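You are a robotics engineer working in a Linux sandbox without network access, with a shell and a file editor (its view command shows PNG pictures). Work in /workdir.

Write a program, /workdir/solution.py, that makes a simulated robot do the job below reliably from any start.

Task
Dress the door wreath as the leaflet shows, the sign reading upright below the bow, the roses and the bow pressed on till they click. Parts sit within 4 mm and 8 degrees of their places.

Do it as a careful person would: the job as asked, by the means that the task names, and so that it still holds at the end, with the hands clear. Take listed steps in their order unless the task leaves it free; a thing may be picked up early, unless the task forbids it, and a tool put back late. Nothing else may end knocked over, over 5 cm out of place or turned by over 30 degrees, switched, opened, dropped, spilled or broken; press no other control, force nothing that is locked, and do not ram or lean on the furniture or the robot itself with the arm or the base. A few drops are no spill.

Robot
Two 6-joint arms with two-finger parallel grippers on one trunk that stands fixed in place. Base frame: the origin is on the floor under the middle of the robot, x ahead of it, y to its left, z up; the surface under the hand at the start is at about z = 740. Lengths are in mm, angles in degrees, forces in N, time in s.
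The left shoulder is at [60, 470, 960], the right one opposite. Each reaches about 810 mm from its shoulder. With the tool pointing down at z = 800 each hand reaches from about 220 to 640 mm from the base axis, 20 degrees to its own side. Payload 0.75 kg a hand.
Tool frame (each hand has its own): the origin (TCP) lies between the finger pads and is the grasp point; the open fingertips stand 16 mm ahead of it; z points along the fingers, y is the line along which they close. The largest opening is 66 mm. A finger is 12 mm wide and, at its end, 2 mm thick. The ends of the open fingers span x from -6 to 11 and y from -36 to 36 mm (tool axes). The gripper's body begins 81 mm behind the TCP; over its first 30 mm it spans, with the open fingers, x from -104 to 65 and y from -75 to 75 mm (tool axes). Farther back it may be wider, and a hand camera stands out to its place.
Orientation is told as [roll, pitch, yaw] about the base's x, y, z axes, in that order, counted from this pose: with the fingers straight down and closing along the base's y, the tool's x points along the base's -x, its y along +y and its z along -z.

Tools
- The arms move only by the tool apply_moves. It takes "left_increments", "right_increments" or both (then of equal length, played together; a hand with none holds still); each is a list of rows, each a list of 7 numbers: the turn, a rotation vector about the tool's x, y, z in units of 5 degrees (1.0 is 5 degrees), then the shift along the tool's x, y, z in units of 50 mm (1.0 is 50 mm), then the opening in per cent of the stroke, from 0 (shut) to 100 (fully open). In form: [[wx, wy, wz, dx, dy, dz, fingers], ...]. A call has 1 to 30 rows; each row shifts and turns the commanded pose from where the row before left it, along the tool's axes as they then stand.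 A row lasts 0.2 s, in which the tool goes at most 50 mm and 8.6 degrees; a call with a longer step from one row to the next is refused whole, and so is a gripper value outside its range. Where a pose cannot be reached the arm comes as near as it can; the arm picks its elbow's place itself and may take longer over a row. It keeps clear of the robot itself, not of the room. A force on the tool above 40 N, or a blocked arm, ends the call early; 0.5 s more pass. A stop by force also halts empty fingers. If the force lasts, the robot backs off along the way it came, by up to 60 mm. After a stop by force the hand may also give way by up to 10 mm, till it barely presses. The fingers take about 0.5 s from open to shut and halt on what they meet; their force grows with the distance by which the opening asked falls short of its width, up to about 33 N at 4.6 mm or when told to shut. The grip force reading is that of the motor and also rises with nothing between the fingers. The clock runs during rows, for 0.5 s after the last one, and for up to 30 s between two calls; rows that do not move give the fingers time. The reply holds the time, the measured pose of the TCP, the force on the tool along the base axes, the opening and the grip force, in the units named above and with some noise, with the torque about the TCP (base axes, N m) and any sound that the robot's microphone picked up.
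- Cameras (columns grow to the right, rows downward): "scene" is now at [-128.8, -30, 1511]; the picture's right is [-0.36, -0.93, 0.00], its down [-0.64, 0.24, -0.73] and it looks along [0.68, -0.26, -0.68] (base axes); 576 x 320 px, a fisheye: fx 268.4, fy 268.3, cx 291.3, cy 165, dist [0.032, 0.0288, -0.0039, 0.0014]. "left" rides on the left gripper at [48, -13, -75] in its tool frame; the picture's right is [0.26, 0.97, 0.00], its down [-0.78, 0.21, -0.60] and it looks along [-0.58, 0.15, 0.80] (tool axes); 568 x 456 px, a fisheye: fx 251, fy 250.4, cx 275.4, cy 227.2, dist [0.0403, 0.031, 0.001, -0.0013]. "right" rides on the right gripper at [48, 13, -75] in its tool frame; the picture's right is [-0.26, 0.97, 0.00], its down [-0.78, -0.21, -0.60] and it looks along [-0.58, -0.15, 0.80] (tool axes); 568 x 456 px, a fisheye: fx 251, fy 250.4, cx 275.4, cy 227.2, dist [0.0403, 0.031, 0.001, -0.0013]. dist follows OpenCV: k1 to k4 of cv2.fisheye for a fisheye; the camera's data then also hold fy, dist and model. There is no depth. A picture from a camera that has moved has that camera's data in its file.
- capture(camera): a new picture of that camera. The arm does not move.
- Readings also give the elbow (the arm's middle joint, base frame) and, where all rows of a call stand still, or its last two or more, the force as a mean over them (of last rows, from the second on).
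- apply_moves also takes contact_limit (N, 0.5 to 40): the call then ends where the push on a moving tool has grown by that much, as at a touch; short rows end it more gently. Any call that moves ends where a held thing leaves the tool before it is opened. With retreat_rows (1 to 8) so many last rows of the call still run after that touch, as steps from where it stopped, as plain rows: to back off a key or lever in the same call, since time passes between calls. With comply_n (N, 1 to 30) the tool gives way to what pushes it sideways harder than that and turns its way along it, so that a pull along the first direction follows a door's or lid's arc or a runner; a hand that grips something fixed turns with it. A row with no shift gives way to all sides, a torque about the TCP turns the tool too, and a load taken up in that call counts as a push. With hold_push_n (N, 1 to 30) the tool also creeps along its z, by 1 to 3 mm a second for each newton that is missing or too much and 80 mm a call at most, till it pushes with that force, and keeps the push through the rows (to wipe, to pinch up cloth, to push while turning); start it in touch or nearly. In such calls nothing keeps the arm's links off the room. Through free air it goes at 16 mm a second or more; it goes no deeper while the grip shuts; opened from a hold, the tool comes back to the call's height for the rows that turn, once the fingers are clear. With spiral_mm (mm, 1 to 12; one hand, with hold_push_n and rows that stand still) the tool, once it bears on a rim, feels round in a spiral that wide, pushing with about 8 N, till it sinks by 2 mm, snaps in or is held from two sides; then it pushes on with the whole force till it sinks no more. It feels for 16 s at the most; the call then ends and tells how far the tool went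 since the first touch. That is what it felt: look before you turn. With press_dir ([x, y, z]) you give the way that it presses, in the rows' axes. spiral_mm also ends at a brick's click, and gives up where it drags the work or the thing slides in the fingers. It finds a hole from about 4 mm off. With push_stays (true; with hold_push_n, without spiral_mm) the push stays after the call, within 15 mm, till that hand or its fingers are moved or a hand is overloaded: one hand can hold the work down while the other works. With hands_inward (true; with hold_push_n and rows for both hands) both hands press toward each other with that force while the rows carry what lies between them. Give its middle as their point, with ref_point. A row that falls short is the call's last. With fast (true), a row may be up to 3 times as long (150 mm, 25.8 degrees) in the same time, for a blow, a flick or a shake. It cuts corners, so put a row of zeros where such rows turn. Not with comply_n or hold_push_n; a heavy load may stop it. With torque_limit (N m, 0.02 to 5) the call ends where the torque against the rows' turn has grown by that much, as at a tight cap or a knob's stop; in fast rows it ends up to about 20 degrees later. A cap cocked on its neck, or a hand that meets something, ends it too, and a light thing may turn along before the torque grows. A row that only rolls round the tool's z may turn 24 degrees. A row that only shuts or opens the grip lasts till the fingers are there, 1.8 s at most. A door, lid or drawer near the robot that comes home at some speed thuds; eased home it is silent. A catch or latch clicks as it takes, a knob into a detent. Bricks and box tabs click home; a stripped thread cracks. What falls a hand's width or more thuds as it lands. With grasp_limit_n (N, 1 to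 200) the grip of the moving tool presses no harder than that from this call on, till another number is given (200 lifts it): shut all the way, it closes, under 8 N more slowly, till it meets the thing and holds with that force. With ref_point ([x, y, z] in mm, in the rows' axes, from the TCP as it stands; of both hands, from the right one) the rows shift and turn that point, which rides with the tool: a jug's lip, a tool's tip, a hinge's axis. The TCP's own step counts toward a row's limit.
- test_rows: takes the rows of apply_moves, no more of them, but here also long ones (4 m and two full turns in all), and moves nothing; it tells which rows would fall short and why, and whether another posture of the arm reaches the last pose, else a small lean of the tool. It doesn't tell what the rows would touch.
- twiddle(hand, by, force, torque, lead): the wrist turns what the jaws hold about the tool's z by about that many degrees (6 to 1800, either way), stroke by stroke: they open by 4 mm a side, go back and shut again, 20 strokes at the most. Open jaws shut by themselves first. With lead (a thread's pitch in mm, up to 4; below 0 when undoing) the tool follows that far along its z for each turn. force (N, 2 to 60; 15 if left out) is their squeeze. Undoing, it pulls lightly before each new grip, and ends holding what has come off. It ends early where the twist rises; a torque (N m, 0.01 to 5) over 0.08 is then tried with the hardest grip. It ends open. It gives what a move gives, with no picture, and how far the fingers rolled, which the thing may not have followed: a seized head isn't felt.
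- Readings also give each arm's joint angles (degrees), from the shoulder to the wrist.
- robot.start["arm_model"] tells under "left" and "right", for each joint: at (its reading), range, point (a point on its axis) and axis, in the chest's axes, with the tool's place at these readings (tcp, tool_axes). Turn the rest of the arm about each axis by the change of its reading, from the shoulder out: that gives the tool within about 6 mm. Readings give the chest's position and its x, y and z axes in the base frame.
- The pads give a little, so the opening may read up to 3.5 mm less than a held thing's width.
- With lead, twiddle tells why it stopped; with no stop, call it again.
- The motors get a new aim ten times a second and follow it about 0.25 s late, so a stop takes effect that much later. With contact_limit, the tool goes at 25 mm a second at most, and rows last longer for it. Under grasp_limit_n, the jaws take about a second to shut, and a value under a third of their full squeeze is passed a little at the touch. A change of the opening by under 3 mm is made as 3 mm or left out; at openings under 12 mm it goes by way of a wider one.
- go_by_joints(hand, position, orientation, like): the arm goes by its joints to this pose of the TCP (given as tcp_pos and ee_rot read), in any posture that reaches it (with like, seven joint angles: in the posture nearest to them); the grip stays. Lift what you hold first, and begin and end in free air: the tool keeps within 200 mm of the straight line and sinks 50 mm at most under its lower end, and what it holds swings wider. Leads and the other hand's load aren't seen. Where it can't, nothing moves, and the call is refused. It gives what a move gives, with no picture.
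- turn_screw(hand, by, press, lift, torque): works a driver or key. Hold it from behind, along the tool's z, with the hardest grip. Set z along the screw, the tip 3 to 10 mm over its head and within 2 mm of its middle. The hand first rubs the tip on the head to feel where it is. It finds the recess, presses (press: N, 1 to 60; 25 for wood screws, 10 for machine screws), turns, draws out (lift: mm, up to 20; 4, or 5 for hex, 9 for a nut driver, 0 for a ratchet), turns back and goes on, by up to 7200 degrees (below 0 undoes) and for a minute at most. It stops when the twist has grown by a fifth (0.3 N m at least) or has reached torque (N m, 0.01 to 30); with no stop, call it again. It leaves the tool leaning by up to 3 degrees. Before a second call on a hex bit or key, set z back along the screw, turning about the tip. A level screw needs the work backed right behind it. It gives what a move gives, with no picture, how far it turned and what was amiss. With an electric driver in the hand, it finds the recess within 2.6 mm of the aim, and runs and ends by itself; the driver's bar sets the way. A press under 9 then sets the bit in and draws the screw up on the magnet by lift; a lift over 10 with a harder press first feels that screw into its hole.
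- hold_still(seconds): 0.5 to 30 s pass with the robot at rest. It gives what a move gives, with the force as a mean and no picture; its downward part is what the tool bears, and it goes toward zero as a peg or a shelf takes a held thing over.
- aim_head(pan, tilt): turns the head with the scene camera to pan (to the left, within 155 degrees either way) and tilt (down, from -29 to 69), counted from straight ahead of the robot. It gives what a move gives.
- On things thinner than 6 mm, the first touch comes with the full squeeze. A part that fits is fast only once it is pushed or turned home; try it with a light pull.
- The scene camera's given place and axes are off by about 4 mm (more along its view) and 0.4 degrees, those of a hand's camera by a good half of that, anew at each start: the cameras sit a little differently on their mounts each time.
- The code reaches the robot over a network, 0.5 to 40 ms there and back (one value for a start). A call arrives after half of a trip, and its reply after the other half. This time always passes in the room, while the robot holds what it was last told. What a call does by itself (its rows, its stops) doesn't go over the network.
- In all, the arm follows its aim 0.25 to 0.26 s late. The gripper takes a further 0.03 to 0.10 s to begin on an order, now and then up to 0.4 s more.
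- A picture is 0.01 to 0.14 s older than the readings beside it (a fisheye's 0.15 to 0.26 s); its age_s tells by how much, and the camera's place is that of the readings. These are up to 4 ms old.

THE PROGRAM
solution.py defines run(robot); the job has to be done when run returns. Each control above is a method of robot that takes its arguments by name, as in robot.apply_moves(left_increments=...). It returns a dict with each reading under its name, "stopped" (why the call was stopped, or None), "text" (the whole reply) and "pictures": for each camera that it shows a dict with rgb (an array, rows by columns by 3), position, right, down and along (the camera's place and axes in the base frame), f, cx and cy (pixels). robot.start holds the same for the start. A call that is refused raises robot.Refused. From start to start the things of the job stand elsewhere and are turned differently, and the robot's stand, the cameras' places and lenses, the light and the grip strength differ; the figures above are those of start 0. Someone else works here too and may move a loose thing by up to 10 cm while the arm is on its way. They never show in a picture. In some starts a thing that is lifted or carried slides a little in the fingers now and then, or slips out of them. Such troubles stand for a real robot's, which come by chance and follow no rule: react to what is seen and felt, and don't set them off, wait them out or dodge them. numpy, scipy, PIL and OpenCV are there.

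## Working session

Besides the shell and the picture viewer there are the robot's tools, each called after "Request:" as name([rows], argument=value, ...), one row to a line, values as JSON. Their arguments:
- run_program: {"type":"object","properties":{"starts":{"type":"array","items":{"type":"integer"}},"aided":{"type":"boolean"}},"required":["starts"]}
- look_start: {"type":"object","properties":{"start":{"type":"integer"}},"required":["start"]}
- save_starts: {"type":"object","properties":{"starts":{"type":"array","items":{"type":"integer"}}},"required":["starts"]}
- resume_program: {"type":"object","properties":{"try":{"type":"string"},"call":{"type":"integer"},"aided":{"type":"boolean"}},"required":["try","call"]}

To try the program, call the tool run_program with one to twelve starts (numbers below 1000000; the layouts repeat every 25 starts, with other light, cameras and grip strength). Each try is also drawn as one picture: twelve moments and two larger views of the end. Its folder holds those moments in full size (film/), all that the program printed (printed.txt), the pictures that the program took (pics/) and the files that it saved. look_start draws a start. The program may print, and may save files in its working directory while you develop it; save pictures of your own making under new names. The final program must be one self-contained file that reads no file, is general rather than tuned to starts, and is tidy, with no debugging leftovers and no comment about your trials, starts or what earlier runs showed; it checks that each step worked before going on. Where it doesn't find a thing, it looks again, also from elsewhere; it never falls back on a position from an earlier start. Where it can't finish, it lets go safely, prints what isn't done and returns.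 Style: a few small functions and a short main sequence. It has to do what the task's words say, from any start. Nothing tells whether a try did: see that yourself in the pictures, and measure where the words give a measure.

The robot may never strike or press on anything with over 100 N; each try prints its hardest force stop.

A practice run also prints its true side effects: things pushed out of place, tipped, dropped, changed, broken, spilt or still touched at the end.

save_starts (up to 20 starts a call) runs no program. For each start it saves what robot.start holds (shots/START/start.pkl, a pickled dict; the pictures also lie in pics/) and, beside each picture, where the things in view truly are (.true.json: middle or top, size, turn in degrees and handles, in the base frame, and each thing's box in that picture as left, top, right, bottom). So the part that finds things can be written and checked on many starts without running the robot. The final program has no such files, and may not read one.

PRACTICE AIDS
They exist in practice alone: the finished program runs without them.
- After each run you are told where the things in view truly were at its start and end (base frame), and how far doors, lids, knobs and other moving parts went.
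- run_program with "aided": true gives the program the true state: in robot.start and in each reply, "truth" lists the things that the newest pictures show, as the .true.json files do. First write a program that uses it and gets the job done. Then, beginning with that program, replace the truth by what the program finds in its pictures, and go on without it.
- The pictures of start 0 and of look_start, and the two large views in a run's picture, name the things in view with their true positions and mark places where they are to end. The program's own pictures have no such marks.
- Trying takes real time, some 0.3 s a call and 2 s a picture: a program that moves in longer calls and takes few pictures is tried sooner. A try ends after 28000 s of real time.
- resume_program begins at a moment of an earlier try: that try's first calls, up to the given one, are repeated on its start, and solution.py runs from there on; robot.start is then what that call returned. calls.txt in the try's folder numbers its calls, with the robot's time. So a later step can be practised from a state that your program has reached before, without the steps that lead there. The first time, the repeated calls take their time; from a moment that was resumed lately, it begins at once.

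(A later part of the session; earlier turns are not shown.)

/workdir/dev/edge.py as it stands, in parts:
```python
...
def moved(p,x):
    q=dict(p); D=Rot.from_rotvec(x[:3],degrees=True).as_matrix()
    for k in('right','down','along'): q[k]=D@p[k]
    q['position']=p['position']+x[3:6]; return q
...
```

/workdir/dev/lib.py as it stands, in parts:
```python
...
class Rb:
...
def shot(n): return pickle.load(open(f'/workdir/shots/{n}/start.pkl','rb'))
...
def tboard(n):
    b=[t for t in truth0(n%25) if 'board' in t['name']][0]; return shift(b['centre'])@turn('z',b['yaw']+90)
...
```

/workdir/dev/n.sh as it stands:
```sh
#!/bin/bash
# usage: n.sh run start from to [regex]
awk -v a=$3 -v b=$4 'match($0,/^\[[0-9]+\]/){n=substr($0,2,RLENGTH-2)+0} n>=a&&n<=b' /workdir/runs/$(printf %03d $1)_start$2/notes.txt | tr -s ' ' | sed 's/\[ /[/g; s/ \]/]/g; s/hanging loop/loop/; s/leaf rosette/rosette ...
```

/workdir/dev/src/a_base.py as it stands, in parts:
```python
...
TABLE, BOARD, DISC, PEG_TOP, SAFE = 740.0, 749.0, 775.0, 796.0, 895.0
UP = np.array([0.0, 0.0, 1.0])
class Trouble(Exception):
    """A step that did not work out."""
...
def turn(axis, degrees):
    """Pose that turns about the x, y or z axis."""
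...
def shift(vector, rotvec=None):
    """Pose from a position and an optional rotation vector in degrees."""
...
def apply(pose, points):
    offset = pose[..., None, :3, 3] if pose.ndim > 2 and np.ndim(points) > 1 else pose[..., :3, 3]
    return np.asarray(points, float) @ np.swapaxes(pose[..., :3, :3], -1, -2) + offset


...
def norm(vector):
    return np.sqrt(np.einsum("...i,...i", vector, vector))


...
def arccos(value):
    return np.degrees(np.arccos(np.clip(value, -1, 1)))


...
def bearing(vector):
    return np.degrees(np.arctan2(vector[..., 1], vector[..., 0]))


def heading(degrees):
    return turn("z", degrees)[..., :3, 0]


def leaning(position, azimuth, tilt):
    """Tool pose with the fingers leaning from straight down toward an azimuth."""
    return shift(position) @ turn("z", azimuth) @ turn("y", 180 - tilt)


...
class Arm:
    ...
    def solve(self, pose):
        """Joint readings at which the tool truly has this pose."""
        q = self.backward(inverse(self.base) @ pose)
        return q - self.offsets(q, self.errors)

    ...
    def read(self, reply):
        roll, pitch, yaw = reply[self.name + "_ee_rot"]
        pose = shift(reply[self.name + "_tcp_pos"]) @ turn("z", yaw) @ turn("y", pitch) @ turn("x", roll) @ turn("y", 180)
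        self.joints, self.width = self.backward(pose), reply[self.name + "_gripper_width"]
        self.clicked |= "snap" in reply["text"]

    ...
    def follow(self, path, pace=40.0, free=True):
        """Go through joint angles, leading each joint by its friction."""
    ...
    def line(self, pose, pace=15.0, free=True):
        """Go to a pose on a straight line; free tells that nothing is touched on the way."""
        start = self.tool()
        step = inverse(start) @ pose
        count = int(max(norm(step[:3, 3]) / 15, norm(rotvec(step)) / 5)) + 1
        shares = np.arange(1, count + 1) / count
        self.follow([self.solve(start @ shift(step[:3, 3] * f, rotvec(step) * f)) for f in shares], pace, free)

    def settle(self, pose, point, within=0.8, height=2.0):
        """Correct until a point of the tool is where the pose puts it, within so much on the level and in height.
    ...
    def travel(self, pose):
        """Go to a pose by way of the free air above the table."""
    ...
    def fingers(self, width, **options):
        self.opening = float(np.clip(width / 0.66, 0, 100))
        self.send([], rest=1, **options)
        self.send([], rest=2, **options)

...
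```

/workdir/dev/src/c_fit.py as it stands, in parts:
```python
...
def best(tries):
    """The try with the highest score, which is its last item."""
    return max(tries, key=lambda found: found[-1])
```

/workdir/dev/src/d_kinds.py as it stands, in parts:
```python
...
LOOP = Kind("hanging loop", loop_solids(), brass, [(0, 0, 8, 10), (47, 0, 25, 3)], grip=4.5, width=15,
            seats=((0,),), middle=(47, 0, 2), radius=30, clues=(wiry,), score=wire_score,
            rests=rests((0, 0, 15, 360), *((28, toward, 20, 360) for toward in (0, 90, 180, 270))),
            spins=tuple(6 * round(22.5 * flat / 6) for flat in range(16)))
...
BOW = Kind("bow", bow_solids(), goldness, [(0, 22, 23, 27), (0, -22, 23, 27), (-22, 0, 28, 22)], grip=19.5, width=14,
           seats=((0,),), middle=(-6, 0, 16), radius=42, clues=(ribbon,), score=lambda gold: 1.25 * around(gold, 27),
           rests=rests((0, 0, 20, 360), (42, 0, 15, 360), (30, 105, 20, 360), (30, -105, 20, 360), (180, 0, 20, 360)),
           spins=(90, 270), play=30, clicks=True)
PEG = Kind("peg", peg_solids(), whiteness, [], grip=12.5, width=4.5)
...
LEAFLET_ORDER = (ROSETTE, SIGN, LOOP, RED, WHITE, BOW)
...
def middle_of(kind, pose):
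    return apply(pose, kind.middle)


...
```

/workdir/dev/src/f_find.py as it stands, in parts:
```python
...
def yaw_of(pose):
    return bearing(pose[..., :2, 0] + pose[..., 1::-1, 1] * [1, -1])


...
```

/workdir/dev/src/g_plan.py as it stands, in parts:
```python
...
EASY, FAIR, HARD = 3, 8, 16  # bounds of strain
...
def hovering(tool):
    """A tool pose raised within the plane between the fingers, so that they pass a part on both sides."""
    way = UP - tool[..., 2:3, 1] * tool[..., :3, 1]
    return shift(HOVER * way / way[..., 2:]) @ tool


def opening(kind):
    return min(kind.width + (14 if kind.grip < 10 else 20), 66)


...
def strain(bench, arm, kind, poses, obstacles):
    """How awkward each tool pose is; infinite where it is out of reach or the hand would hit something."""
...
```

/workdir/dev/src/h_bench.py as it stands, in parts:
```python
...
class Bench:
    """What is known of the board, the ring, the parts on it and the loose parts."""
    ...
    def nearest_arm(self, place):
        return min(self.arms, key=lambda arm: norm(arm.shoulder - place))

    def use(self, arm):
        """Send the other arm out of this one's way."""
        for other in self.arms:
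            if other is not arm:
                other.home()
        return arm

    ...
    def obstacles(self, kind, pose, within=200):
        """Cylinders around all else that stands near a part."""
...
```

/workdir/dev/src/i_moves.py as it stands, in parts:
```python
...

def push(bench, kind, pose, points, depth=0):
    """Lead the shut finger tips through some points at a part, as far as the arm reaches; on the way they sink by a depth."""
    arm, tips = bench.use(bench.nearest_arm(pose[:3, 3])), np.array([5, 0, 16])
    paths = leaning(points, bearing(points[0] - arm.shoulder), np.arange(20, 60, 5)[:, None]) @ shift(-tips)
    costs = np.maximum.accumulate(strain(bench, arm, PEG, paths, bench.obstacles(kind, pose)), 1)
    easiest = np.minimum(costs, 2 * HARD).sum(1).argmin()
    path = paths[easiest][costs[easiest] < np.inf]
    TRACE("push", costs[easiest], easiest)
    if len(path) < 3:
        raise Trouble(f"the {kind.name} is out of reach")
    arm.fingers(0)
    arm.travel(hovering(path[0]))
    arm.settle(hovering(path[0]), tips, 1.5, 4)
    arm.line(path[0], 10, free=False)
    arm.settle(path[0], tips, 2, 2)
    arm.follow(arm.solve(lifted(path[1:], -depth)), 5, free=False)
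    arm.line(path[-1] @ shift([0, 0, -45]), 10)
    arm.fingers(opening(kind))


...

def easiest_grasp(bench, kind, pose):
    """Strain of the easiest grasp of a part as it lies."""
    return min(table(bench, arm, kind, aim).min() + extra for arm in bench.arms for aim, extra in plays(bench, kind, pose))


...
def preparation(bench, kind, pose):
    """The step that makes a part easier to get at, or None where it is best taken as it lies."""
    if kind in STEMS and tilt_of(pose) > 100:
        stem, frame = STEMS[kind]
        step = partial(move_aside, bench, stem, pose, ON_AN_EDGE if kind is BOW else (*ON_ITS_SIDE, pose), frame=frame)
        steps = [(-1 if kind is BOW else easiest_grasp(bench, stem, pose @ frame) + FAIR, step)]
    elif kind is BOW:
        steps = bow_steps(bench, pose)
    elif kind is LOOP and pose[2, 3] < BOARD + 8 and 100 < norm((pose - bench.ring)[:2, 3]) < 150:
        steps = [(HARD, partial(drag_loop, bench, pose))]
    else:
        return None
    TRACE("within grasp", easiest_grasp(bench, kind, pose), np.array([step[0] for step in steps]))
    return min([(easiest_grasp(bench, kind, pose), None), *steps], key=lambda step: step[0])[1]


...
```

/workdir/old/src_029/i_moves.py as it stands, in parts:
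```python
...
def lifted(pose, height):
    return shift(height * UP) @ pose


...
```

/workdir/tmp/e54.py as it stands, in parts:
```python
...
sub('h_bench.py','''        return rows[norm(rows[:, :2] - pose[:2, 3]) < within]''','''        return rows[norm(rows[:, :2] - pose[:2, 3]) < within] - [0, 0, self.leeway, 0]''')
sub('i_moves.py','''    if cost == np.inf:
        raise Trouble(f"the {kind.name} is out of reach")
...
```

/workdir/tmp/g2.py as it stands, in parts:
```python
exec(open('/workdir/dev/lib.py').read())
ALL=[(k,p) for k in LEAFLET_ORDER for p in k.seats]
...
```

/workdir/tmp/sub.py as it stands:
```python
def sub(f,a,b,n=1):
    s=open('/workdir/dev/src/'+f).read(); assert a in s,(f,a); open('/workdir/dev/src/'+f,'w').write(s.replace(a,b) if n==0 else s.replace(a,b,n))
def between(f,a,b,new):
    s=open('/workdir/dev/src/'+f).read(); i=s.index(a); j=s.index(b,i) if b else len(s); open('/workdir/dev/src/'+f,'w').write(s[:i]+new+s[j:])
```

Request:
run_program(starts=[138,147,115,123,127,136,149,131], aided=true)

```text
start 138: the program ran to its end; ended at 606 s after 443 calls; force stops 0; side effects: none; picture: runs/059_start138/film.png
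truly, at the start (base frame, mm): vine ring middle [490.0, -20.0, 772.0], turned -90.0 degrees; leaf rosette middle [668.0, 348.0, 754.0], turned 98.0 degrees; leaf rosette middle [642.0, 173.0, 754.0], turned -139.0 degrees; leaf rosette middle [490.0, 345.0, 754.0], turned 176.0 degrees; leaf rosette middle [504.0, 194.0, 754.0], turned -15.0 degrees; welcome sign middle [380.0, 245.0, 761.0], turned -90.0 degrees; hanging loop middle [612.0, -220.0, 754.0], turned -90.0 degrees; red rose head middle [365.0, -210.0, 771.0], turned -90.0 degrees; red rose head middle [424.0, -294.0, 771.0], turned -120.0 degrees; red rose head middle [354.0, -440.0, 759.0], turned -173.0 degrees; red rose head middle [559.0, -517.0, 762.0], turned -171.0 degrees; white rose head middle [516.0, -291.0, 769.0], turned -86.0 degrees; white rose head middle [450.0, -210.0, 769.0], turned -90.0 degrees; white rose head middle [447.0, -380.0, 769.0], turned -90.0 degrees; gold bow middle [633.0, -332.0, 763.0], turned -167.0 degrees; wreath board middle [495.0, -20.0, 749.0], turned -90.0 degrees
truly, at the end (base frame, mm): vine ring middle [430.0, -22.0, 772.0], turned -90.0 degrees; leaf rosette middle [670.0, 349.0, 754.0], turned 98.0 degrees; leaf rosette middle [643.0, 174.0, 754.0], turned -139.0 degrees; leaf rosette middle [491.0, 346.0, 754.0], turned 176.0 degrees; leaf rosette middle [505.0, 194.0, 754.0], turned -15.0 degrees; welcome sign middle [381.0, 245.0, 761.0], turned -90.0 degrees; hanging loop middle [562.0, -22.0, 777.0], turned -91.0 degrees; red rose head middle [368.0, -210.0, 771.0], turned -90.0 degrees; red rose head middle [427.0, -294.0, 771.0], turned -120.0 degrees; red rose head middle [355.0, -440.0, 759.0], turned -174.0 degrees; red rose head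 middle [559.0, -517.0, 762.0], turned -171.0 degrees; white rose head middle [519.0, -290.0, 769.0], turned -86.0 degrees; white rose head middle [330.0, -23.0, 807.0], turned 140.0 degrees; white rose head middle [450.0, -380.0, 769.0], turned -90.0 degrees; gold bow middle [636.0, -331.0, 763.0], turned -167.0 degrees; folded pink t-shirt middle [495.0, 525.0, 771.0], turned -89.0 degrees
222 dropped the hanging loop
369 dropped the white rose
Not done: the leaf rosette on the bottom right peg (not put on).
Not done: the leaf rosette on the top right peg (not put on).
Not done: the leaf rosette on the bottom left peg (not put on).
Not done: the leaf rosette on the top left peg (not put on).
Not done: the sign on the left peg (not put on).
Not done: the red rose on the top left peg (not put on).
Not done: the red rose on the bottom left peg (not put on).
Not done: the red rose on the top right peg (not put on).
Not done: the red rose on the bottom right peg (not put on).
Not done: the white rose on the left peg (not put on).
Not done: the white rose on the right peg (not put on).
Not done: the bow on the top peg (not put on).

start 147: the program ran to its end; ended at 931 s after 644 calls; force stops 0; side effects: none; picture: runs/059_start147/film.png
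truly, at the start (base frame, mm): vine ring middle [490.0, 30.0, 772.0], turned -90.0 degrees; leaf rosette middle [724.0, 384.0, 745.0], turned -134.0 degrees; leaf rosette middle [646.0, 230.0, 754.0], turned 14.0 degrees; leaf rosette middle [481.0, 395.0, 754.0], turned -168.0 degrees; leaf rosette middle [528.0, 245.0, 754.0], turned -3.0 degrees; welcome sign middle [380.0, 295.0, 761.0], turned -90.0 degrees; hanging loop middle [597.0, -184.0, 754.0], turned 37.0 degrees; red rose head middle [365.0, -160.0, 771.0], turned -90.0 degrees; red rose head middle [445.0, -272.0, 771.0], turned 129.0 degrees; red rose head middle [313.0, -411.0, 762.0], turned 18.0 degrees; red rose head middle [570.0, -389.0, 760.0], turned -57.0 degrees; white rose head middle [296.0, -231.0, 758.0], turned 83.0 degrees; white rose head middle [502.0, -150.0, 769.0], turned -150.0 degrees; white rose head middle [449.0, -418.0, 760.0], turned -78.0 degrees; gold bow middle [684.0, -319.0, 764.0], turned -102.0 degrees; wreath board middle [495.0, 30.0, 749.0], turned -90.0 degrees
truly, at the end (base frame, mm): vine ring middle [427.0, 33.0, 772.0], turned -91.0 degrees; leaf rosette middle [724.0, 384.0, 745.0], turned -134.0 degrees; leaf rosette middle [646.0, 230.0, 754.0], turned 14.0 degrees; leaf rosette middle [481.0, 395.0, 754.0], turned -168.0 degrees; leaf rosette middle [528.0, 245.0, 754.0], turned -3.0 degrees; welcome sign middle [380.0, 295.0, 761.0], turned -90.0 degrees; hanging loop middle [587.0, -18.0, 754.0], turned -92.0 degrees; red rose head middle [365.0, -160.0, 771.0], turned -90.0 degrees; red rose head middle [445.0, -272.0, 771.0], turned 129.0 degrees; red rose head middle [313.0, -411.0, 762.0], turned 18.0 degrees; red rose head middle [570.0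, -389.0, 760.0], turned -57.0 degrees; white rose head middle [296.0, -231.0, 758.0], turned 83.0 degrees; white rose head middle [327.0, 35.0, 807.0], turned -141.0 degrees; white rose head middle [449.0, -418.0, 760.0], turned -78.0 degrees; gold bow middle [684.0, -319.0, 764.0], turned -102.0 degrees; folded pink t-shirt middle [495.0, 575.0, 771.0], turned -89.0 degrees
265 dropped the hanging loop
282 the hanging loop is out of reach
318 the hanging loop is out of reach
354 the hanging loop is out of reach
390 the hanging loop is out of reach
435 something is in the way of the right hand
473 the hanging loop is out of reach
509 the hanging loop is out of reach
569 dropped the white rose
Not done: the leaf rosette on the bottom right peg (not put on).
Not done: the leaf rosette on the top right peg (not put on).
Not done: the leaf rosette on the bottom left peg (not put on).
Not done: the leaf rosette on the top left peg (not put on).
Not done: the sign on the left peg (not put on).
Not done: the hanging loop on the top peg (the hanging loop is out of reach).
Not done: the red rose on the top left peg (not put on).
Not done: the red rose on the bottom left peg (not put on).
Not done: the red rose on the top right peg (not put on).
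Not done: the red rose on the bottom right peg (not put on).
Not done: the white rose on the left peg (not put on).
Not done: the white rose on the right peg (not put on).
Not done: the bow on the top peg (not put on).

start 115: the program ran to its end; ended at 994 s after 652 calls; force stops 0; side effects: none; picture: runs/059_start115/film.png
truly, at the start (base frame, mm): vine ring middle [490.0, 80.0, 772.0], turned -90.0 degrees; leaf rosette middle [664.0, 445.0, 754.0], turned -23.0 degrees; leaf rosette middle [617.0, 291.0, 754.0], turned -65.0 degrees; leaf rosette middle [522.0, 437.0, 754.0], turned 82.0 degrees; leaf rosette middle [504.0, 294.0, 754.0], turned -15.0 degrees; welcome sign middle [380.0, 345.0, 761.0], turned -90.0 degrees; hanging loop middle [600.0, -115.0, 754.0], turned -118.0 degrees; red rose head middle [346.0, -96.0, 771.0], turned 113.0 degrees; red rose head middle [456.0, -187.0, 771.0], turned 121.0 degrees; red rose head middle [585.0, -381.0, 762.0], turned -70.0 degrees; red rose head middle [351.0, -178.0, 771.0], turned -11.0 degrees; white rose head middle [297.0, -256.0, 758.0], turned -135.0 degrees; white rose head middle [450.0, -110.0, 769.0], turned -90.0 degrees; white rose head middle [399.0, -374.0, 760.0], turned -3.0 degrees; gold bow middle [748.0, -226.0, 754.0], turned -145.0 degrees; wreath board middle [495.0, 80.0, 749.0], turned -90.0 degrees
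truly, at the end (base frame, mm): vine ring middle [421.0, 47.0, 772.0], turned -90.0 degrees; leaf rosette middle [664.0, 445.0, 754.0], turned -23.0 degrees; leaf rosette middle [617.0, 291.0, 754.0], turned -65.0 degrees; leaf rosette middle [522.0, 437.0, 754.0], turned 82.0 degrees; leaf rosette middle [504.0, 294.0, 754.0], turned -15.0 degrees; welcome sign middle [380.0, 345.0, 761.0], turned -90.0 degrees; hanging loop middle [577.0, 0.0, 754.0], turned -90.0 degrees; red rose head middle [346.0, -96.0, 771.0], turned 113.0 degrees; red rose head middle [456.0, -187.0, 771.0], turned 121.0 degrees; red rose head middle [585.0, -381.0, 762.0], turned -70.0 degrees; red rose head middle [351.0, -178.0, 771.0], turned -11.0 degrees; white rose head middle [297.0, -256.0, 758.0], turned -135.0 degrees; white rose head middle [321.0, 46.0, 807.0], turned -136.0 degrees; white rose head middle [399.0, -374.0, 760.0], turned -3.0 degrees; gold bow middle [748.0, -226.0, 754.0], turned -145.0 degrees; folded pink t-shirt middle [495.0, 625.0, 771.0], turned -89.0 degrees
249 dropped the hanging loop
268 the hanging loop is out of reach
313 something is in the way of the left hand
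362 something is in the way of the left hand
410 something is in the way of the left hand
447 the hanging loop is out of reach
482 the hanging loop is out of reach
517 the hanging loop is out of reach
578 dropped the white rose
Not done: the leaf rosette on the bottom right peg (not put on).
Not done: the leaf rosette on the top right peg (not put on).
Not done: the leaf rosette on the bottom left peg (not put on).
Not done: the leaf rosette on the top left peg (not put on).
Not done: the sign on the left peg (not put on).
Not done: the hanging loop on the top peg (the hanging loop is out of reach).
Not done: the red rose on the top left peg (not put on).
Not done: the red rose on the bottom left peg (not put on).
Not done: the red rose on the top right peg (not put on).
Not done: the red rose on the bottom right peg (not put on).
Not done: the white rose on the left peg (not put on).
Not done: the white rose on the right peg (not put on).
Not done: the bow on the top peg (not put on).

start 123: the program ran to its end; ended at 792 s after 558 calls; force stops 0; side effects: none; picture: runs/059_start123/film.png
truly, at the start (base frame, mm): vine ring middle [516.0, 114.0, 772.0], turned -2.0 degrees; leaf rosette middle [641.0, 486.0, 754.0], turned -112.0 degrees; leaf rosette middle [608.0, 340.0, 754.0], turned -65.0 degrees; leaf rosette middle [493.0, 486.0, 754.0], turned -116.0 degrees; leaf rosette middle [495.0, 342.0, 754.0], turned -15.0 degrees; welcome sign middle [371.0, 392.0, 761.0], turned -90.0 degrees; hanging loop middle [329.0, 32.0, 753.0], turned -87.0 degrees; red rose head middle [358.0, -63.0, 771.0], turned -90.0 degrees; red rose head middle [491.0, -170.0, 771.0], turned 101.0 degrees; red rose head middle [360.0, -157.0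, 771.0], turned 115.0 degrees; red rose head middle [590.0, -303.0, 762.0], turned 167.0 degrees; white rose head middle [505.0, -257.0, 769.0], turned 64.0 degrees; white rose head middle [574.0, -74.0, 769.0], turned 56.0 degrees; white rose head middle [382.0, -318.0, 760.0], turned 160.0 degrees; gold bow middle [601.0, -172.0, 763.0], turned -90.0 degrees; wreath board middle [487.0, 128.0, 749.0], turned -90.0 degrees
truly, at the end (base frame, mm): vine ring middle [416.0, 83.0, 772.0], turned -88.0 degrees; leaf rosette middle [641.0, 486.0, 754.0], turned -112.0 degrees; leaf rosette middle [608.0, 340.0, 754.0], turned -65.0 degrees; leaf rosette middle [493.0, 486.0, 754.0], turned -116.0 degrees; leaf rosette middle [495.0, 342.0, 754.0], turned -15.0 degrees; welcome sign middle [371.0, 392.0, 761.0], turned -90.0 degrees; hanging loop middle [548.0, 89.0, 777.0], turned -85.0 degrees; red rose head middle [358.0, -63.0, 771.0], turned -90.0 degrees; red rose head middle [491.0, -170.0, 771.0], turned 101.0 degrees; red rose head middle [360.0, -157.0, 771.0], turned 115.0 degrees; red rose head middle [590.0, -303.0, 762.0], turned 167.0 degrees; white rose head middle [505.0, -257.0, 769.0], turned 64.0 degrees; white rose head middle [316.0, 79.0, 807.0], turned 33.0 degrees; white rose head middle [382.0, -318.0, 760.0], turned 160.0 degrees; gold bow middle [601.0, -172.0, 763.0], turned -90.0 degrees; folded pink t-shirt middle [495.0, 676.0, 771.0], turned -89.0 degrees
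354 dropped the hanging loop
480 dropped the white rose
Not done: the leaf rosette on the bottom right peg (not put on).
Not done: the leaf rosette on the top right peg (not put on).
Not done: the leaf rosette on the bottom left peg (not put on).
Not done: the leaf rosette on the top left peg (not put on).
Not done: the sign on the left peg (not put on).
Not done: the red rose on the top left peg (not put on).
Not done: the red rose on the bottom left peg (not put on).
Not done: the red rose on the top right peg (not put on).
Not done: the red rose on the bottom right peg (not put on).
Not done: the white rose on the left peg (not put on).
Not done: the white rose on the right peg (not put on).
Not done: the bow on the top peg (not put on).

start 127: the program ran to its end; ended at 648 s after 475 calls; force stops 0; side effects: none; picture: runs/059_start127/film.png
truly, at the start (base frame, mm): vine ring middle [490.0, -70.0, 772.0], turned -90.0 degrees; leaf rosette middle [632.0, 299.0, 754.0], turned 100.0 degrees; leaf rosette middle [617.0, 142.0, 754.0], turned -65.0 degrees; leaf rosette middle [502.0, 277.0, 754.0], turned -80.0 degrees; leaf rosette middle [504.0, 144.0, 754.0], turned -15.0 degrees; welcome sign middle [380.0, 195.0, 761.0], turned -90.0 degrees; hanging loop middle [612.0, -270.0, 754.0], turned -90.0 degrees; red rose head middle [365.0, -260.0, 771.0], turned -90.0 degrees; red rose head middle [450.0, -345.0, 771.0], turned -90.0 degrees; red rose head middle [322.0, -420.0, 771.0], turned -157.0 degrees; red rose head middle [566.0, -489.0, 759.0], turned 4.0 degrees; white rose head middle [534.0, -396.0, 769.0], turned 34.0 degrees; white rose head middle [463.0, -243.0, 769.0], turned -37.0 degrees; white rose head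 middle [393.0, -518.0, 760.0], turned -7.0 degrees; gold bow middle [724.0, -299.0, 754.0], turned 73.0 degrees; wreath board middle [495.0, -70.0, 749.0], turned -90.0 degrees
truly, at the end (base frame, mm): vine ring middle [426.0, -48.0, 772.0], turned -90.0 degrees; leaf rosette middle [633.0, 300.0, 754.0], turned 100.0 degrees; leaf rosette middle [617.0, 142.0, 754.0], turned -65.0 degrees; leaf rosette middle [502.0, 277.0, 754.0], turned -80.0 degrees; leaf rosette middle [504.0, 144.0, 754.0], turned -15.0 degrees; welcome sign middle [381.0, 195.0, 761.0], turned -90.0 degrees; hanging loop middle [558.0, -46.0, 777.0], turned -89.0 degrees; red rose head middle [366.0, -260.0, 771.0], turned -90.0 degrees; red rose head middle [451.0, -345.0, 771.0], turned -90.0 degrees; red rose head middle [323.0, -420.0, 771.0], turned -157.0 degrees; red rose head middle [566.0, -489.0, 759.0], turned 4.0 degrees; white rose head middle [535.0, -396.0, 769.0], turned 34.0 degrees; white rose head middle [326.0, -48.0, 807.0], turned 70.0 degrees; white rose head middle [393.0, -518.0, 760.0], turned -7.0 degrees; gold bow middle [724.0, -299.0, 754.0], turned 73.0 degrees; folded pink t-shirt middle [495.0, 476.0, 771.0], turned -89.0 degrees
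250 dropped the hanging loop
401 dropped the white rose
Not done: the leaf rosette on the bottom right peg (not put on).
Not done: the leaf rosette on the top right peg (not put on).
Not done: the leaf rosette on the bottom left peg (not put on).
Not done: the leaf rosette on the top left peg (not put on).
Not done: the sign on the left peg (not put on).
Not done: the red rose on the top left peg (not put on).
Not done: the red rose on the bottom left peg (not put on).
Not done: the red rose on the top right peg (not put on).
Not done: the red rose on the bottom right peg (not put on).
Not done: the white rose on the left peg (not put on).
Not done: the white rose on the right peg (not put on).
Not done: the bow on the top peg (not put on).

start 136: the program ran to its end; ended at 598 s after 436 calls; force stops 0; side effects: none; picture: runs/059_start136/film.png
truly, at the start (base frame, mm): vine ring middle [448.0, -31.0, 772.0], turned -89.0 degrees; leaf rosette middle [629.0, 233.0, 754.0], turned -149.0 degrees; leaf rosette middle [644.0, 74.0, 754.0], turned 40.0 degrees; leaf rosette middle [481.0, 344.0, 754.0], turned 70.0 degrees; leaf rosette middle [504.0, 194.0, 754.0], turned -15.0 degrees; welcome sign middle [380.0, 245.0, 761.0], turned -90.0 degrees; hanging loop middle [612.0, -220.0, 754.0], turned -90.0 degrees; red rose head middle [386.0, -208.0, 771.0], turned -177.0 degrees; red rose head middle [410.0, -471.0, 762.0], turned 15.0 degrees; red rose head middle [295.0, -411.0, 759.0], turned 160.0 degrees; red rose head middle [573.0, -489.0, 762.0], turned -12.0 degrees; white rose head middle [456.0, -284.0, 769.0], turned -130.0 degrees; white rose head middle [473.0, -209.0, 769.0], turned 93.0 degrees; white rose head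 middle [471.0, -372.0, 769.0], turned -90.0 degrees; gold bow middle [764.0, -366.0, 754.0], turned 23.0 degrees; wreath board middle [495.0, -20.0, 749.0], turned -90.0 degrees
truly, at the end (base frame, mm): vine ring middle [425.0, -6.0, 772.0], turned -89.0 degrees; leaf rosette middle [631.0, 234.0, 754.0], turned -149.0 degrees; leaf rosette middle [646.0, 75.0, 754.0], turned 40.0 degrees; leaf rosette middle [483.0, 345.0, 754.0], turned 70.0 degrees; leaf rosette middle [506.0, 195.0, 754.0], turned -15.0 degrees; welcome sign middle [382.0, 245.0, 761.0], turned -90.0 degrees; hanging loop middle [556.0, -3.0, 777.0], turned -88.0 degrees; red rose head middle [389.0, -207.0, 771.0], turned -177.0 degrees; red rose head middle [410.0, -471.0, 762.0], turned 15.0 degrees; red rose head middle [295.0, -411.0, 759.0], turned 160.0 degrees; red rose head middle [573.0, -489.0, 762.0], turned -12.0 degrees; white rose head middle [459.0, -283.0, 769.0], turned -130.0 degrees; white rose head middle [325.0, -9.0, 807.0], turned -113.0 degrees; white rose head middle [475.0, -371.0, 769.0], turned -90.0 degrees; gold bow middle [764.0, -366.0, 754.0], turned 23.0 degrees; folded pink t-shirt middle [495.0, 526.0, 771.0], turned -89.0 degrees
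215 dropped the hanging loop
361 dropped the white rose
Not done: the leaf rosette on the bottom right peg (not put on).
Not done: the leaf rosette on the top right peg (not put on).
Not done: the leaf rosette on the bottom left peg (not put on).
Not done: the leaf rosette on the top left peg (not put on).
Not done: the sign on the left peg (not put on).
Not done: the red rose on the top left peg (not put on).
Not done: the red rose on the bottom left peg (not put on).
Not done: the red rose on the top right peg (not put on).
Not done: the red rose on the bottom right peg (not put on).
Not done: the white rose on the left peg (not put on).
Not done: the white rose on the right peg (not put on).
Not done: the bow on the top peg (not put on).

start 149: the program ran to its end; ended at 1174 s after 707 calls; force stops 0; side effects: none; picture: runs/059_start149/film.png
truly, at the start (base frame, mm): vine ring middle [490.0, 30.0, 772.0], turned -90.0 degrees; leaf rosette middle [676.0, 329.0, 754.0], turned 127.0 degrees; leaf rosette middle [613.0, 212.0, 754.0], turned -96.0 degrees; leaf rosette middle [503.0, 362.0, 754.0], turned -40.0 degrees; leaf rosette middle [504.0, 244.0, 754.0], turned -15.0 degrees; welcome sign middle [380.0, 295.0, 761.0], turned -90.0 degrees; hanging loop middle [612.0, -170.0, 754.0], turned -90.0 degrees; red rose head middle [365.0, -160.0, 771.0], turned -90.0 degrees; red rose head middle [417.0, -263.0, 771.0], turned -90.0 degrees; red rose head middle [315.0, -434.0, 762.0], turned -137.0 degrees; red rose head middle [443.0, -423.0, 762.0], turned -76.0 degrees; white rose head middle [320.0, -91.0, 769.0], turned 168.0 degrees; white rose head middle [511.0, -170.0, 769.0], turned 151.0 degrees; white rose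 head middle [490.0, -325.0, 769.0], turned 161.0 degrees; gold bow middle [641.0, -376.0, 764.0], turned 173.0 degrees; wreath board middle [495.0, 30.0, 749.0], turned -90.0 degrees
truly, at the end (base frame, mm): vine ring middle [421.0, 34.0, 772.0], turned -89.0 degrees; leaf rosette middle [676.0, 329.0, 754.0], turned 127.0 degrees; leaf rosette middle [613.0, 212.0, 754.0], turned -96.0 degrees; leaf rosette middle [503.0, 363.0, 754.0], turned -40.0 degrees; leaf rosette middle [504.0, 244.0, 754.0], turned -15.0 degrees; welcome sign middle [380.0, 295.0, 761.0], turned -90.0 degrees; hanging loop middle [578.0, -16.0, 754.0], turned -90.0 degrees; red rose head middle [365.0, -160.0, 771.0], turned -90.0 degrees; red rose head middle [417.0, -263.0, 771.0], turned -90.0 degrees; red rose head middle [315.0, -434.0, 762.0], turned -137.0 degrees; red rose head middle [443.0, -423.0, 762.0], turned -76.0 degrees; white rose head middle [321.0, 32.0, 807.0], turned 95.0 degrees; white rose head middle [511.0, -170.0, 769.0], turned 151.0 degrees; white rose head middle [490.0, -325.0, 769.0], turned 161.0 degrees; gold bow middle [641.0, -376.0, 764.0], turned 173.0 degrees; folded pink t-shirt middle [495.0, 575.0, 771.0], turned -89.0 degrees
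224 dropped the hanging loop
278 something is in the way of the left hand
326 something is in the way of the left hand
379 something is in the way of the left hand
430 something is in the way of the left hand
477 something is in the way of the right hand
526 something is in the way of the left hand
572 something is in the way of the right hand
633 dropped the white rose
Not done: the leaf rosette on the bottom right peg (not put on).
Not done: the leaf rosette on the top right peg (not put on).
Not done: the leaf rosette on the bottom left peg (not put on).
Not done: the leaf rosette on the top left peg (not put on).
Not done: the sign on the left peg (not put on).
Not done: the hanging loop on the top peg (something is in the way of the right hand).
Not done: the red rose on the top left peg (not put on).
Not done: the red rose on the bottom left peg (not put on).
Not done: the red rose on the top right peg (not put on).
Not done: the red rose on the bottom right peg (not put on).
Not done: the white rose on the left peg (not put on).
Not done: the white rose on the right peg (not put on).
Not done: the bow on the top peg (not put on).

start 131: the program ran to its end; ended at 665 s after 461 calls; force stops 0; side effects: none; picture: runs/059_start131/film.png
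truly, at the start (base frame, mm): vine ring middle [440.0, 80.0, 772.0], turned -90.0 degrees; leaf rosette middle [565.0, 411.0, 754.0], turned -90.0 degrees; leaf rosette middle [591.0, 298.0, 754.0], turned 119.0 degrees; leaf rosette middle [453.0, 412.0, 754.0], turned -40.0 degrees; leaf rosette middle [454.0, 294.0, 754.0], turned -15.0 degrees; welcome sign middle [330.0, 345.0, 761.0], turned -90.0 degrees; hanging loop middle [562.0, -120.0, 754.0], turned -90.0 degrees; red rose head middle [619.0, -24.0, 771.0], turned 59.0 degrees; red rose head middle [400.0, -195.0, 771.0], turned -90.0 degrees; red rose head middle [301.0, -263.0, 771.0], turned 124.0 degrees; red rose head middle [541.0, -340.0, 759.0], turned -6.0 degrees; white rose head middle [286.0, -398.0, 760.0], turned 97.0 degrees; white rose head middle [463.0, -117.0, 769.0], turned 155.0 degrees; white rose head middle [395.0, -366.0, 760.0], turned -16.0 degrees; gold bow middle [667.0, -282.0, 754.0], turned -167.0 degrees; wreath board middle [445.0, 80.0, 749.0], turned -90.0 degrees
truly, at the end (base frame, mm): vine ring middle [377.0, 30.0, 772.0], turned -88.0 degrees; leaf rosette middle [566.0, 412.0, 754.0], turned -90.0 degrees; leaf rosette middle [592.0, 298.0, 754.0], turned 119.0 degrees; leaf rosette middle [454.0, 413.0, 754.0], turned -40.0 degrees; leaf rosette middle [455.0, 294.0, 754.0], turned -15.0 degrees; welcome sign middle [331.0, 345.0, 761.0], turned -90.0 degrees; hanging loop middle [508.0, 36.0, 777.0], turned -86.0 degrees; red rose head middle [620.0, -23.0, 771.0], turned 59.0 degrees; red rose head middle [402.0, -195.0, 771.0], turned -90.0 degrees; red rose head middle [303.0, -263.0, 771.0], turned 124.0 degrees; red rose head middle [541.0,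 -339.0, 759.0], turned -7.0 degrees; white rose head middle [286.0, -398.0, 760.0], turned 97.0 degrees; white rose head middle [277.0, 27.0, 807.0], turned 133.0 degrees; white rose head middle [395.0, -366.0, 760.0], turned -16.0 degrees; gold bow middle [667.0, -282.0, 754.0], turned -167.0 degrees; folded pink t-shirt middle [445.0, 625.0, 771.0], turned -89.0 degrees
231 dropped the hanging loop
384 dropped the white rose
Not done: the leaf rosette on the bottom right peg (not put on).
Not done: the leaf rosette on the top right peg (not put on).
Not done: the leaf rosette on the bottom left peg (not put on).
Not done: the leaf rosette on the top left peg (not put on).
Not done: the sign on the left peg (not put on).
Not done: the red rose on the top left peg (not put on).
Not done: the red rose on the bottom left peg (not put on).
Not done: the red rose on the top right peg (not put on).
Not done: the red rose on the bottom right peg (not put on).
Not done: the white rose on the left peg (not put on).
Not done: the white rose on the right peg (not put on).
Not done: the bow on the top peg (not put on).
```

```bash
cd /workdir; cp solution.py tmp/sol059.py; cp old/solution_057.py solution.py; for s in 138 147 115 123 127 136 149 131; do echo == $s; W=130 dev/n.sh 59 $s 200 900 "DROP|FORCED|within|push|TROUBLE|RESULT|inspect|ease" | head -14; done
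```

```text
== 138
[222] DROP loop from [120.8 -49.9 107.5] [([159.0, -51.0, -20.0], 1)]
[222] TROUBLE dropped the loop
[242] inspect loop 0.44 [548.2 -65.7 749.2] 1 -1 parterr [-5.3 2.3 1.2] T 1 yaw -1 #13
[242] FORCED loop 6.0925353557190265
[242] within grasp inf [16]
[242] FORCED loop 6.0925353557190265
[242] push [4.3 5.8 7.8 7.8 7.8 7.8 7.8 9.4] 3
[266] inspect loop 0.5 [582.2 -69.8 749.4] 2 -6 parterr [-4.4 2.4 1.4] T 1 yaw -1 #16
[312] RESULT loop (0,) None
[344] inspect white rose 0.47 [448.1 -206.5 749.2] 0 -2 parterr [-4.9 3.5 0.2] T 0 yaw -2 #27
[369] DROP white rose from [33.7 -4.1 93.1] [([87.0, -273.0, -6.0], 0), ([40.0, -27.0, -9.0], 56), ([17.0, -362.0, -6.0], 0)]
[369] TROUBLE dropped the white rose
[408] inspect white rose 0.47 [458 -26.8 754.6] 55 -60 parterr [-10 18.2 27.6] T 56 yaw 2 #32
[441] RESULT white rose (4,) None
== 147
[239] inspect loop 0.52 [563.8 -209.6 751.1] 0 39 parterr [0.3 4.3 3.1] T 1 yaw 0 #13
[265] DROP loop from [125.3 -50.6 109.4] [([161.0, -52.0, -23.0], 1)]
[265] TROUBLE dropped the loop
[282] inspect loop 0.52 [554.2 -13.3 752] 2 0 parterr [-1.4 3.6 4] T 1 yaw 2 #17
[282] FORCED loop 6.411323562387896
[282] within grasp inf [16]
[282] FORCED loop 6.411323562387896
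[282] push [11.1 inf inf inf inf inf inf inf] 3
[282] TROUBLE the loop is out of reach
[318] inspect loop 0.48 [554 -13.8 751.6] 1 0 parterr [-1.5 3.1 3.6] T 1 yaw 2 #21
[318] within grasp inf [16]
[318] push [inf inf inf inf inf inf inf inf] 0
[318] TROUBLE the loop is out of reach
[354] inspect loop 0.48 [553.7 -13.5 752] 2 0 parterr [-1.8 3.4 4] T 1 yaw 2 #25
== 115
[224] inspect loop 0.57 [571.5 -90.4 750.8] 2 -28 parterr [-0.6 9.8 2.8] T 1 yaw 0 #11
[249] DROP loop from [121.5 -48.8 108.6] [([157.0, -57.0, -22.0], 1)]
[249] TROUBLE dropped the loop
[268] inspect loop 0.49 [542.8 8.8 750.2] 3 -1 parterr [-2.7 8.8 2.2] T 1 yaw -1 #15
[268] FORCED loop 6.723335808055598
[268] within grasp inf [16]
[268] FORCED loop 6.723335808055598
[268] push [inf inf inf inf inf inf inf inf] 0
[268] TROUBLE the loop is out of reach
[303] inspect loop 0.49 [542.8 9.7 750.8] 3 -2 parterr [-2.7 9.7 2.8] T 1 yaw -2 #19
[303] within grasp 6.62 [16]
[312] ease 1 [4.2 -2 7.8] [7.6 -3.4 16.4]
[313] TROUBLE something is in the way of the left hand
[350] inspect loop 0.47 [543.3 9.1 750.7] 4 -1 parterr [-2.2 9.1 2.7] T 1 yaw -1 #24
== 123
[214] inspect loop 0.45 [297.4 29.1 747.6] 2 2 parterr [-0.2 -1.2 -0.4] T 0 yaw -1 #11
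[332] inspect loop 0.47 [522.6 411.2 749.6] 1 31 parterr [1.6 -2.5 1.6] T 1 yaw 0 #20
[354] DROP loop from [107.1 -31.6 106.4] [([134.0, -27.0, -9.0], 22)]
[354] TROUBLE dropped the loop
[375] inspect loop 0.4 [525.3 52.8 773.9] 21 5 parterr [2.7 -3 28.9] T 22 yaw 1 #24
[423] RESULT loop (0,) None
[456] inspect white rose 0.57 [575.7 -76.7 749.4] 0 5 parterr [1.7 -2.7 0.4] T 0 yaw 3 #35
[480] DROP white rose from [28.8 -6.9 92.1] [([29.0, -7.0, -6.0], 0), ([-54.0, -396.0, -15.0], 0)]
[480] TROUBLE dropped the white rose
[520] inspect white rose 0.53 [449.7 72.4 749.6] 0 -1 parterr [1.7 -1.6 0.6] T 0 yaw -1 #40
[556] RESULT white rose (4,) None
== 127
[228] inspect loop 0.54 [573.1 -263.8 749.7] 2 0 parterr [-7.4 6.2 1.7] T 1 yaw 0 #11
[250] DROP loop from [121.3 -49.6 107.4] [([163.0, -56.0, -21.0], 1)]
[250] TROUBLE dropped the loop
[270] inspect loop 0.52 [537.8 -89.4 750.4] 3 0 parterr [-10.7 6 2.4] T 1 yaw 1 #15
[270] FORCED loop 4.939412110028007
[270] within grasp inf [16]
[270] FORCED loop 4.939412110028007
[270] push [3.5 3.9 4 4.1 4.1 4.1 4.3 4.8] 2
[295] inspect loop 0.55 [573.2 -89.3 749.5] 2 -7 parterr [-9.6 6.9 1.5] T 1 yaw 0 #18
[344] RESULT loop (0,) None
[376] inspect white rose 0.56 [457.3 -237.6 749.6] 0 1 parterr [-6.7 5.4 0.6] T 0 yaw 2 #29
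[401] DROP white rose from [34.1 -1.7 109.9] [([111.0, -355.0, -7.0], 0), ([40.0, -10.0, -6.0], 0), ([-33.0, -474.0, -16.0], 0)]
[401] TROUBLE dropped the white rose
[439] inspect white rose 0.52 [447.3 -46.9 750.4] 0 -4 parterr [-9.7 5.1 1.4] T 0 yaw -3 #34
== 136
[215] DROP loop from [124.5 -49.3 108.9] [([157.0, -52.0, -22.0], 1)]
[215] TROUBLE dropped the loop
[234] inspect loop 0.46 [547.7 -47.7 750] 1 1 parterr [-0.8 2.9 2] T 1 yaw 0 #13
[234] FORCED loop 5.665153236264165
[234] within grasp inf [16]
[234] FORCED loop 5.665153236264165
[234] push [4.7 7.3 8.1 8.1 8.1 9.8 inf inf] 3
[260] inspect loop 0.5 [566.4 -48 749.1] 1 -2 parterr [-1.2 3.3 1.1] T 1 yaw 1 #16
[306] RESULT loop (0,) None
[338] inspect white rose 0.53 [476.8 -205.4 748.4] 0 5 parterr [0.8 2.6 -0.6] T 0 yaw 2 #27
[361] DROP white rose from [36.7 -2.8 100.4] [([26.0, -281.0, -6.0], 0), ([40.0, -10.0, -6.0], 0), ([39.0, -369.0, -6.0], 0)]
[361] TROUBLE dropped the white rose
[400] inspect white rose 0.53 [461.3 -8.9 749.8] 0 -1 parterr [-1.7 3.1 0.8] T 0 yaw 0 #32
[434] RESULT white rose (4,) None
== 149
[224] DROP loop from [121.2 -50.4 107.9] [([156.0, -45.0, -21.0], 1)]
[224] TROUBLE dropped the loop
[242] inspect loop 0.5 [544.3 -18.3 749.8] 4 1 parterr [-2.2 -2.3 1.8] T 1 yaw 1 #13
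[242] FORCED loop 7.894051761655704
[242] within grasp inf [16]
[242] FORCED loop 7.894051761655704
[242] push [5.9 7.6 10 inf inf inf inf inf] 3
[264] inspect loop 0.5 [545 -16.8 748] 0 -1 parterr [-1.5 -0.8 0] T 1 yaw -1 #16
[264] within grasp 9.63 [16]
[277] ease 1 [2.8 -5.2 11.9] [4.4 -9.8 25]
[278] TROUBLE something is in the way of the left hand
[313] inspect loop 0.49 [544.5 -16.8 748.6] 2 -1 parterr [-2 -0.8 0.6] T 1 yaw -1 #21
[313] within grasp 12.82 [16]
[325] ease 1 [2.8 -3.1 10.6] [3.6 -6.4 22]
== 131
[208] inspect loop 0.54 [529.4 -118.2 748.7] 1 0 parterr [-1.1 1.8 0.7] T 1 yaw 0 #11
[231] DROP loop from [120.7 -48.5 107.7] [([151.0, -53.0, -21.0], 1)]
[231] TROUBLE dropped the loop
[251] inspect loop 0.45 [495.6 -19.4 748.8] 2 8 parterr [-1.2 1 0.8] T 1 yaw 0 #15
[251] FORCED loop 6.7229530090900615
[251] within grasp inf [16]
[251] FORCED loop 6.7229530090900615
[251] push [3.8 4.3 4.5 4.8 7.1 inf inf inf] 2
[275] inspect loop 0.47 [505.9 -21.2 749.2] 2 7 parterr [-1.8 1.6 1.2] T 1 yaw 0 #18
[275] within grasp 4.97 [16]
[327] RESULT loop (0,) None
[360] inspect white rose 0.57 [463.6 -115 749.3] 0 3 parterr [-1.4 1 0.3] T 0 yaw -2 #29
[384] DROP white rose from [24.3 -11.1 103.6] [([-110.0, -425.0, -14.0], 0), ([30.0, -15.0, -6.0], 0), ([1.0, -398.0, -14.0], 0)]
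[384] TROUBLE dropped the white rose
```

```bash
cd /workdir && for s in 147 115 149; do W=130 dev/n.sh 59 $s 540 900 "DROP|FORCED|within|RESULT|inspect" | tail -5; done; python3 - <<'E'
import sys; sys.path.insert(0,'tmp')
from sub import *
between('i_moves.py','def push','def easiest_grasp','''def push(bench, kind, pose, routes, tips, depth=0):
    """Lead the shut finger tips along the easiest of some routes at a part, as far as an arm reaches; how they moved.

    They sink by a depth on the way."""
    options = []
    for arm, route in product(bench.arms, routes):
        paths = leaning(route, bearing(route[0] - arm.shoulder), np.arange(20, 60, 5)[:, None]) @ shift(-np.array(tips))
        costs = np.maximum.accumulate(strain(bench, arm, PEG, paths, bench.obstacles(kind, pose)), 1)
        options += [(arm, path[cost < np.inf], -np.minimum(cost, 2 * HARD).sum()) for path, cost in zip(paths, costs)]
    arm, path, _ = best(options)
    TRACE("push", arm.name, len(path), _ / 8, len(path) and (path[-1] - path[0])[:3, 3], len(path) and arccos(-path[0, 2, 2]))
    if len(path) < 3:
        raise Trouble(f"the {kind.name} is out of reach")
    bench.use(arm).fingers(0)
    arm.travel(hovering(path[0]))
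    arm.settle(hovering(path[0]), tips, 1.5, 4)
    arm.line(path[0], 10, free=False)
    arm.settle(path[0], tips, 2, 2)
    arm.follow(arm.solve(lifted(path[1:], -depth)), 5, free=False)
    arm.line(path[-1] @ shift([0, 0, -45]), 10)
    arm.fingers(opening(kind))
    return (path[-1] - path[0])[:3, 3]


def spin_bow(bench, pose, angle):
    """Spin the bow on its stem by up to an angle by pushing a lobe or a tail, low down; where it went."""
    shoulder = bench.nearest_arm(pose[:3, 3]).shoulder
    sweeps = yaw_of(pose) + np.sign(angle) * np.add.outer((36, 131), np.linspace(0, abs(angle) + 13, 8))
    arc = min(apply(pose, 10 * UP) + 35 * heading(sweeps), key=lambda arc: norm(arc - shoulder).mean())
    push(bench, BOW, pose, [arc], (5, 0, 16))
    return pose


def drag_loop(bench, pose):
    """Drag the loop out from under the ring's leaves, with the finger tips inside its wire; where it went."""
    start = np.array([*middle_of(LOOP, pose)[:2], BOARD + 0.5])
    ways = heading(np.clip(bearing(start - bench.ring[:3, 3]) + np.arange(-60, 61, 30), -100, 100))
    routes = [start + np.outer(np.linspace(0, 70, 8), way) for way in ways]
    return shift(0.7 * push(bench, LOOP, pose, routes, (11, 0, 16), 3.5)) @ pose


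''')
sub('i_moves.py','''        steps = [(-1 if kind is BOW else easiest_grasp(bench, stem, pose @ frame) + FAIR, step)]
''','''        steps = [(-1 if kind is BOW else easiest_grasp(bench, stem, pose @ frame) + FAIR, step)]
''')
sub('i_moves.py','''        steps = [(HARD, partial(drag_loop, bench, pose))]
''','''        failed = any(norm((tool - pose)[:3, 3]) < 40 for tool in bench.failed)
        steps = [(0 if failed else HARD, partial(drag_loop, bench, pose))]
''')
E
cat > tmp/g3.py <<'E'
exec(open('/workdir/dev/lib.py').read())
ALL=[(k,p) for k in LEAFLET_ORDER for p in k.seats]
def TRACE(*a,**k):
    if a[0] in('within grasp','push'): print('  ',*a)
for start,ring,loop in ((147,(427,33),(555,-17)),(115,(421,47),(545,0)),(149,(421,34),(546,-16)),(131,(377,30),(497,-20)),(138,(430,-22),(553,-68)),(115,(421,80),(550,60)),(115,(421,80),(500,190)),(115,(421,80),(430,-55))):
    b=Bench(Rb(shot(0))); b.board=tboard(start); b.ring=shift([*ring,DISC]); b.placed=ALL[:5]
    pose=shift([*loop,749])@turn('z',0 if loop[0]>450 else -50); b.failed=[pose]
    try: preparation(b,LOOP,pose)()
    except AttributeError as e: pass
    except Exception as e: print(repr(e))
E
python3 tmp/g3.py
```

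```text
[547] inspect white rose 0.57 [502 -145.8 750.6] 0 -4 parterr [0 4.2 1.6] T 0 yaw 2 #46
[569] DROP white rose from [26.7 -11.8 105.9] [([-126.0, -269.0, -18.0], 61), ([31.0, -20.0, -7.0], 0)]
[609] inspect white rose 0.56 [455.2 19.8 749.8] 0 -1 parterr [-1.8 3.8 0.8] T 0 yaw 2 #51
[642] RESULT white rose (4,) None
[556] inspect white rose 0.54 [449.5 -102.3 750.7] 0 -4 parterr [-0.5 7.7 1.7] T 0 yaw 2 #46
[578] DROP white rose from [21.2 -19.6 103.5] [([-129.0, -307.0, -17.0], 61), ([25.0, -32.0, -7.0], 0), ([-29.0, -428.0, -16.0], 0
[618] inspect white rose 0.55 [441.4 31.3 750.3] 0 6 parterr [-2.6 8.3 1.3] T 0 yaw 0 #51
[650] RESULT white rose (4,) None
[579] RESULT loop (0,) something is in the way of the right hand
[607] inspect white rose 0.49 [318.5 -91.2 749.7] 0 -5 parterr [-1.5 -0.2 0.7] T 0 yaw 1 #50
[633] DROP white rose from [17.4 -21.7 103.2] [([14.0, -25.0, -6.0], 0), ([89.0, -204.0, -6.0], 0), ([65.0, -358.0, -6.0], 0)]
[673] inspect white rose 0.55 [431.9 6.1 749.9] 0 1 parterr [-2.1 -0.9 0.9] T 0 yaw 1 #55
[705] RESULT white rose (4,) None
   within grasp 7.645584863942711 [0]
   push right 8 -7.03758860683597 [ 17.  -67.9   0. ] 40.000000000000014
   within grasp inf [0]
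   push left 8 -6.386225180582491 [49.81 49.18  0.  ] 45.00000000000001
   within grasp 10.426459843209786 [0]
   push right 8 -5.723145777347849 [ 16.69 -67.98   0.  ] 40.000000000000014
   within grasp inf [0]
   push right 8 -3.3176522158400736 [ 48.04 -50.92   0.  ] 34.999999999999986
   within grasp inf [0]
   push right 8 -4.0439612491281265 [ 17.95 -67.66   0.  ] 29.999999999999993
   within grasp 6.233223638491307 [0]
   push left 8 -3.5208620248345532 [41.62 56.28  0.  ] 34.999999999999986
   within grasp inf [0]
   push left 8 -7.332362731604663 [ 66.23 -22.65   0.  ] 20.00000000000001
   within grasp 2.8056159198326305 [0]
   push right 8 -2.686524573139786 [ 47.66 -51.27   0.  ] 20.00000000000001
```

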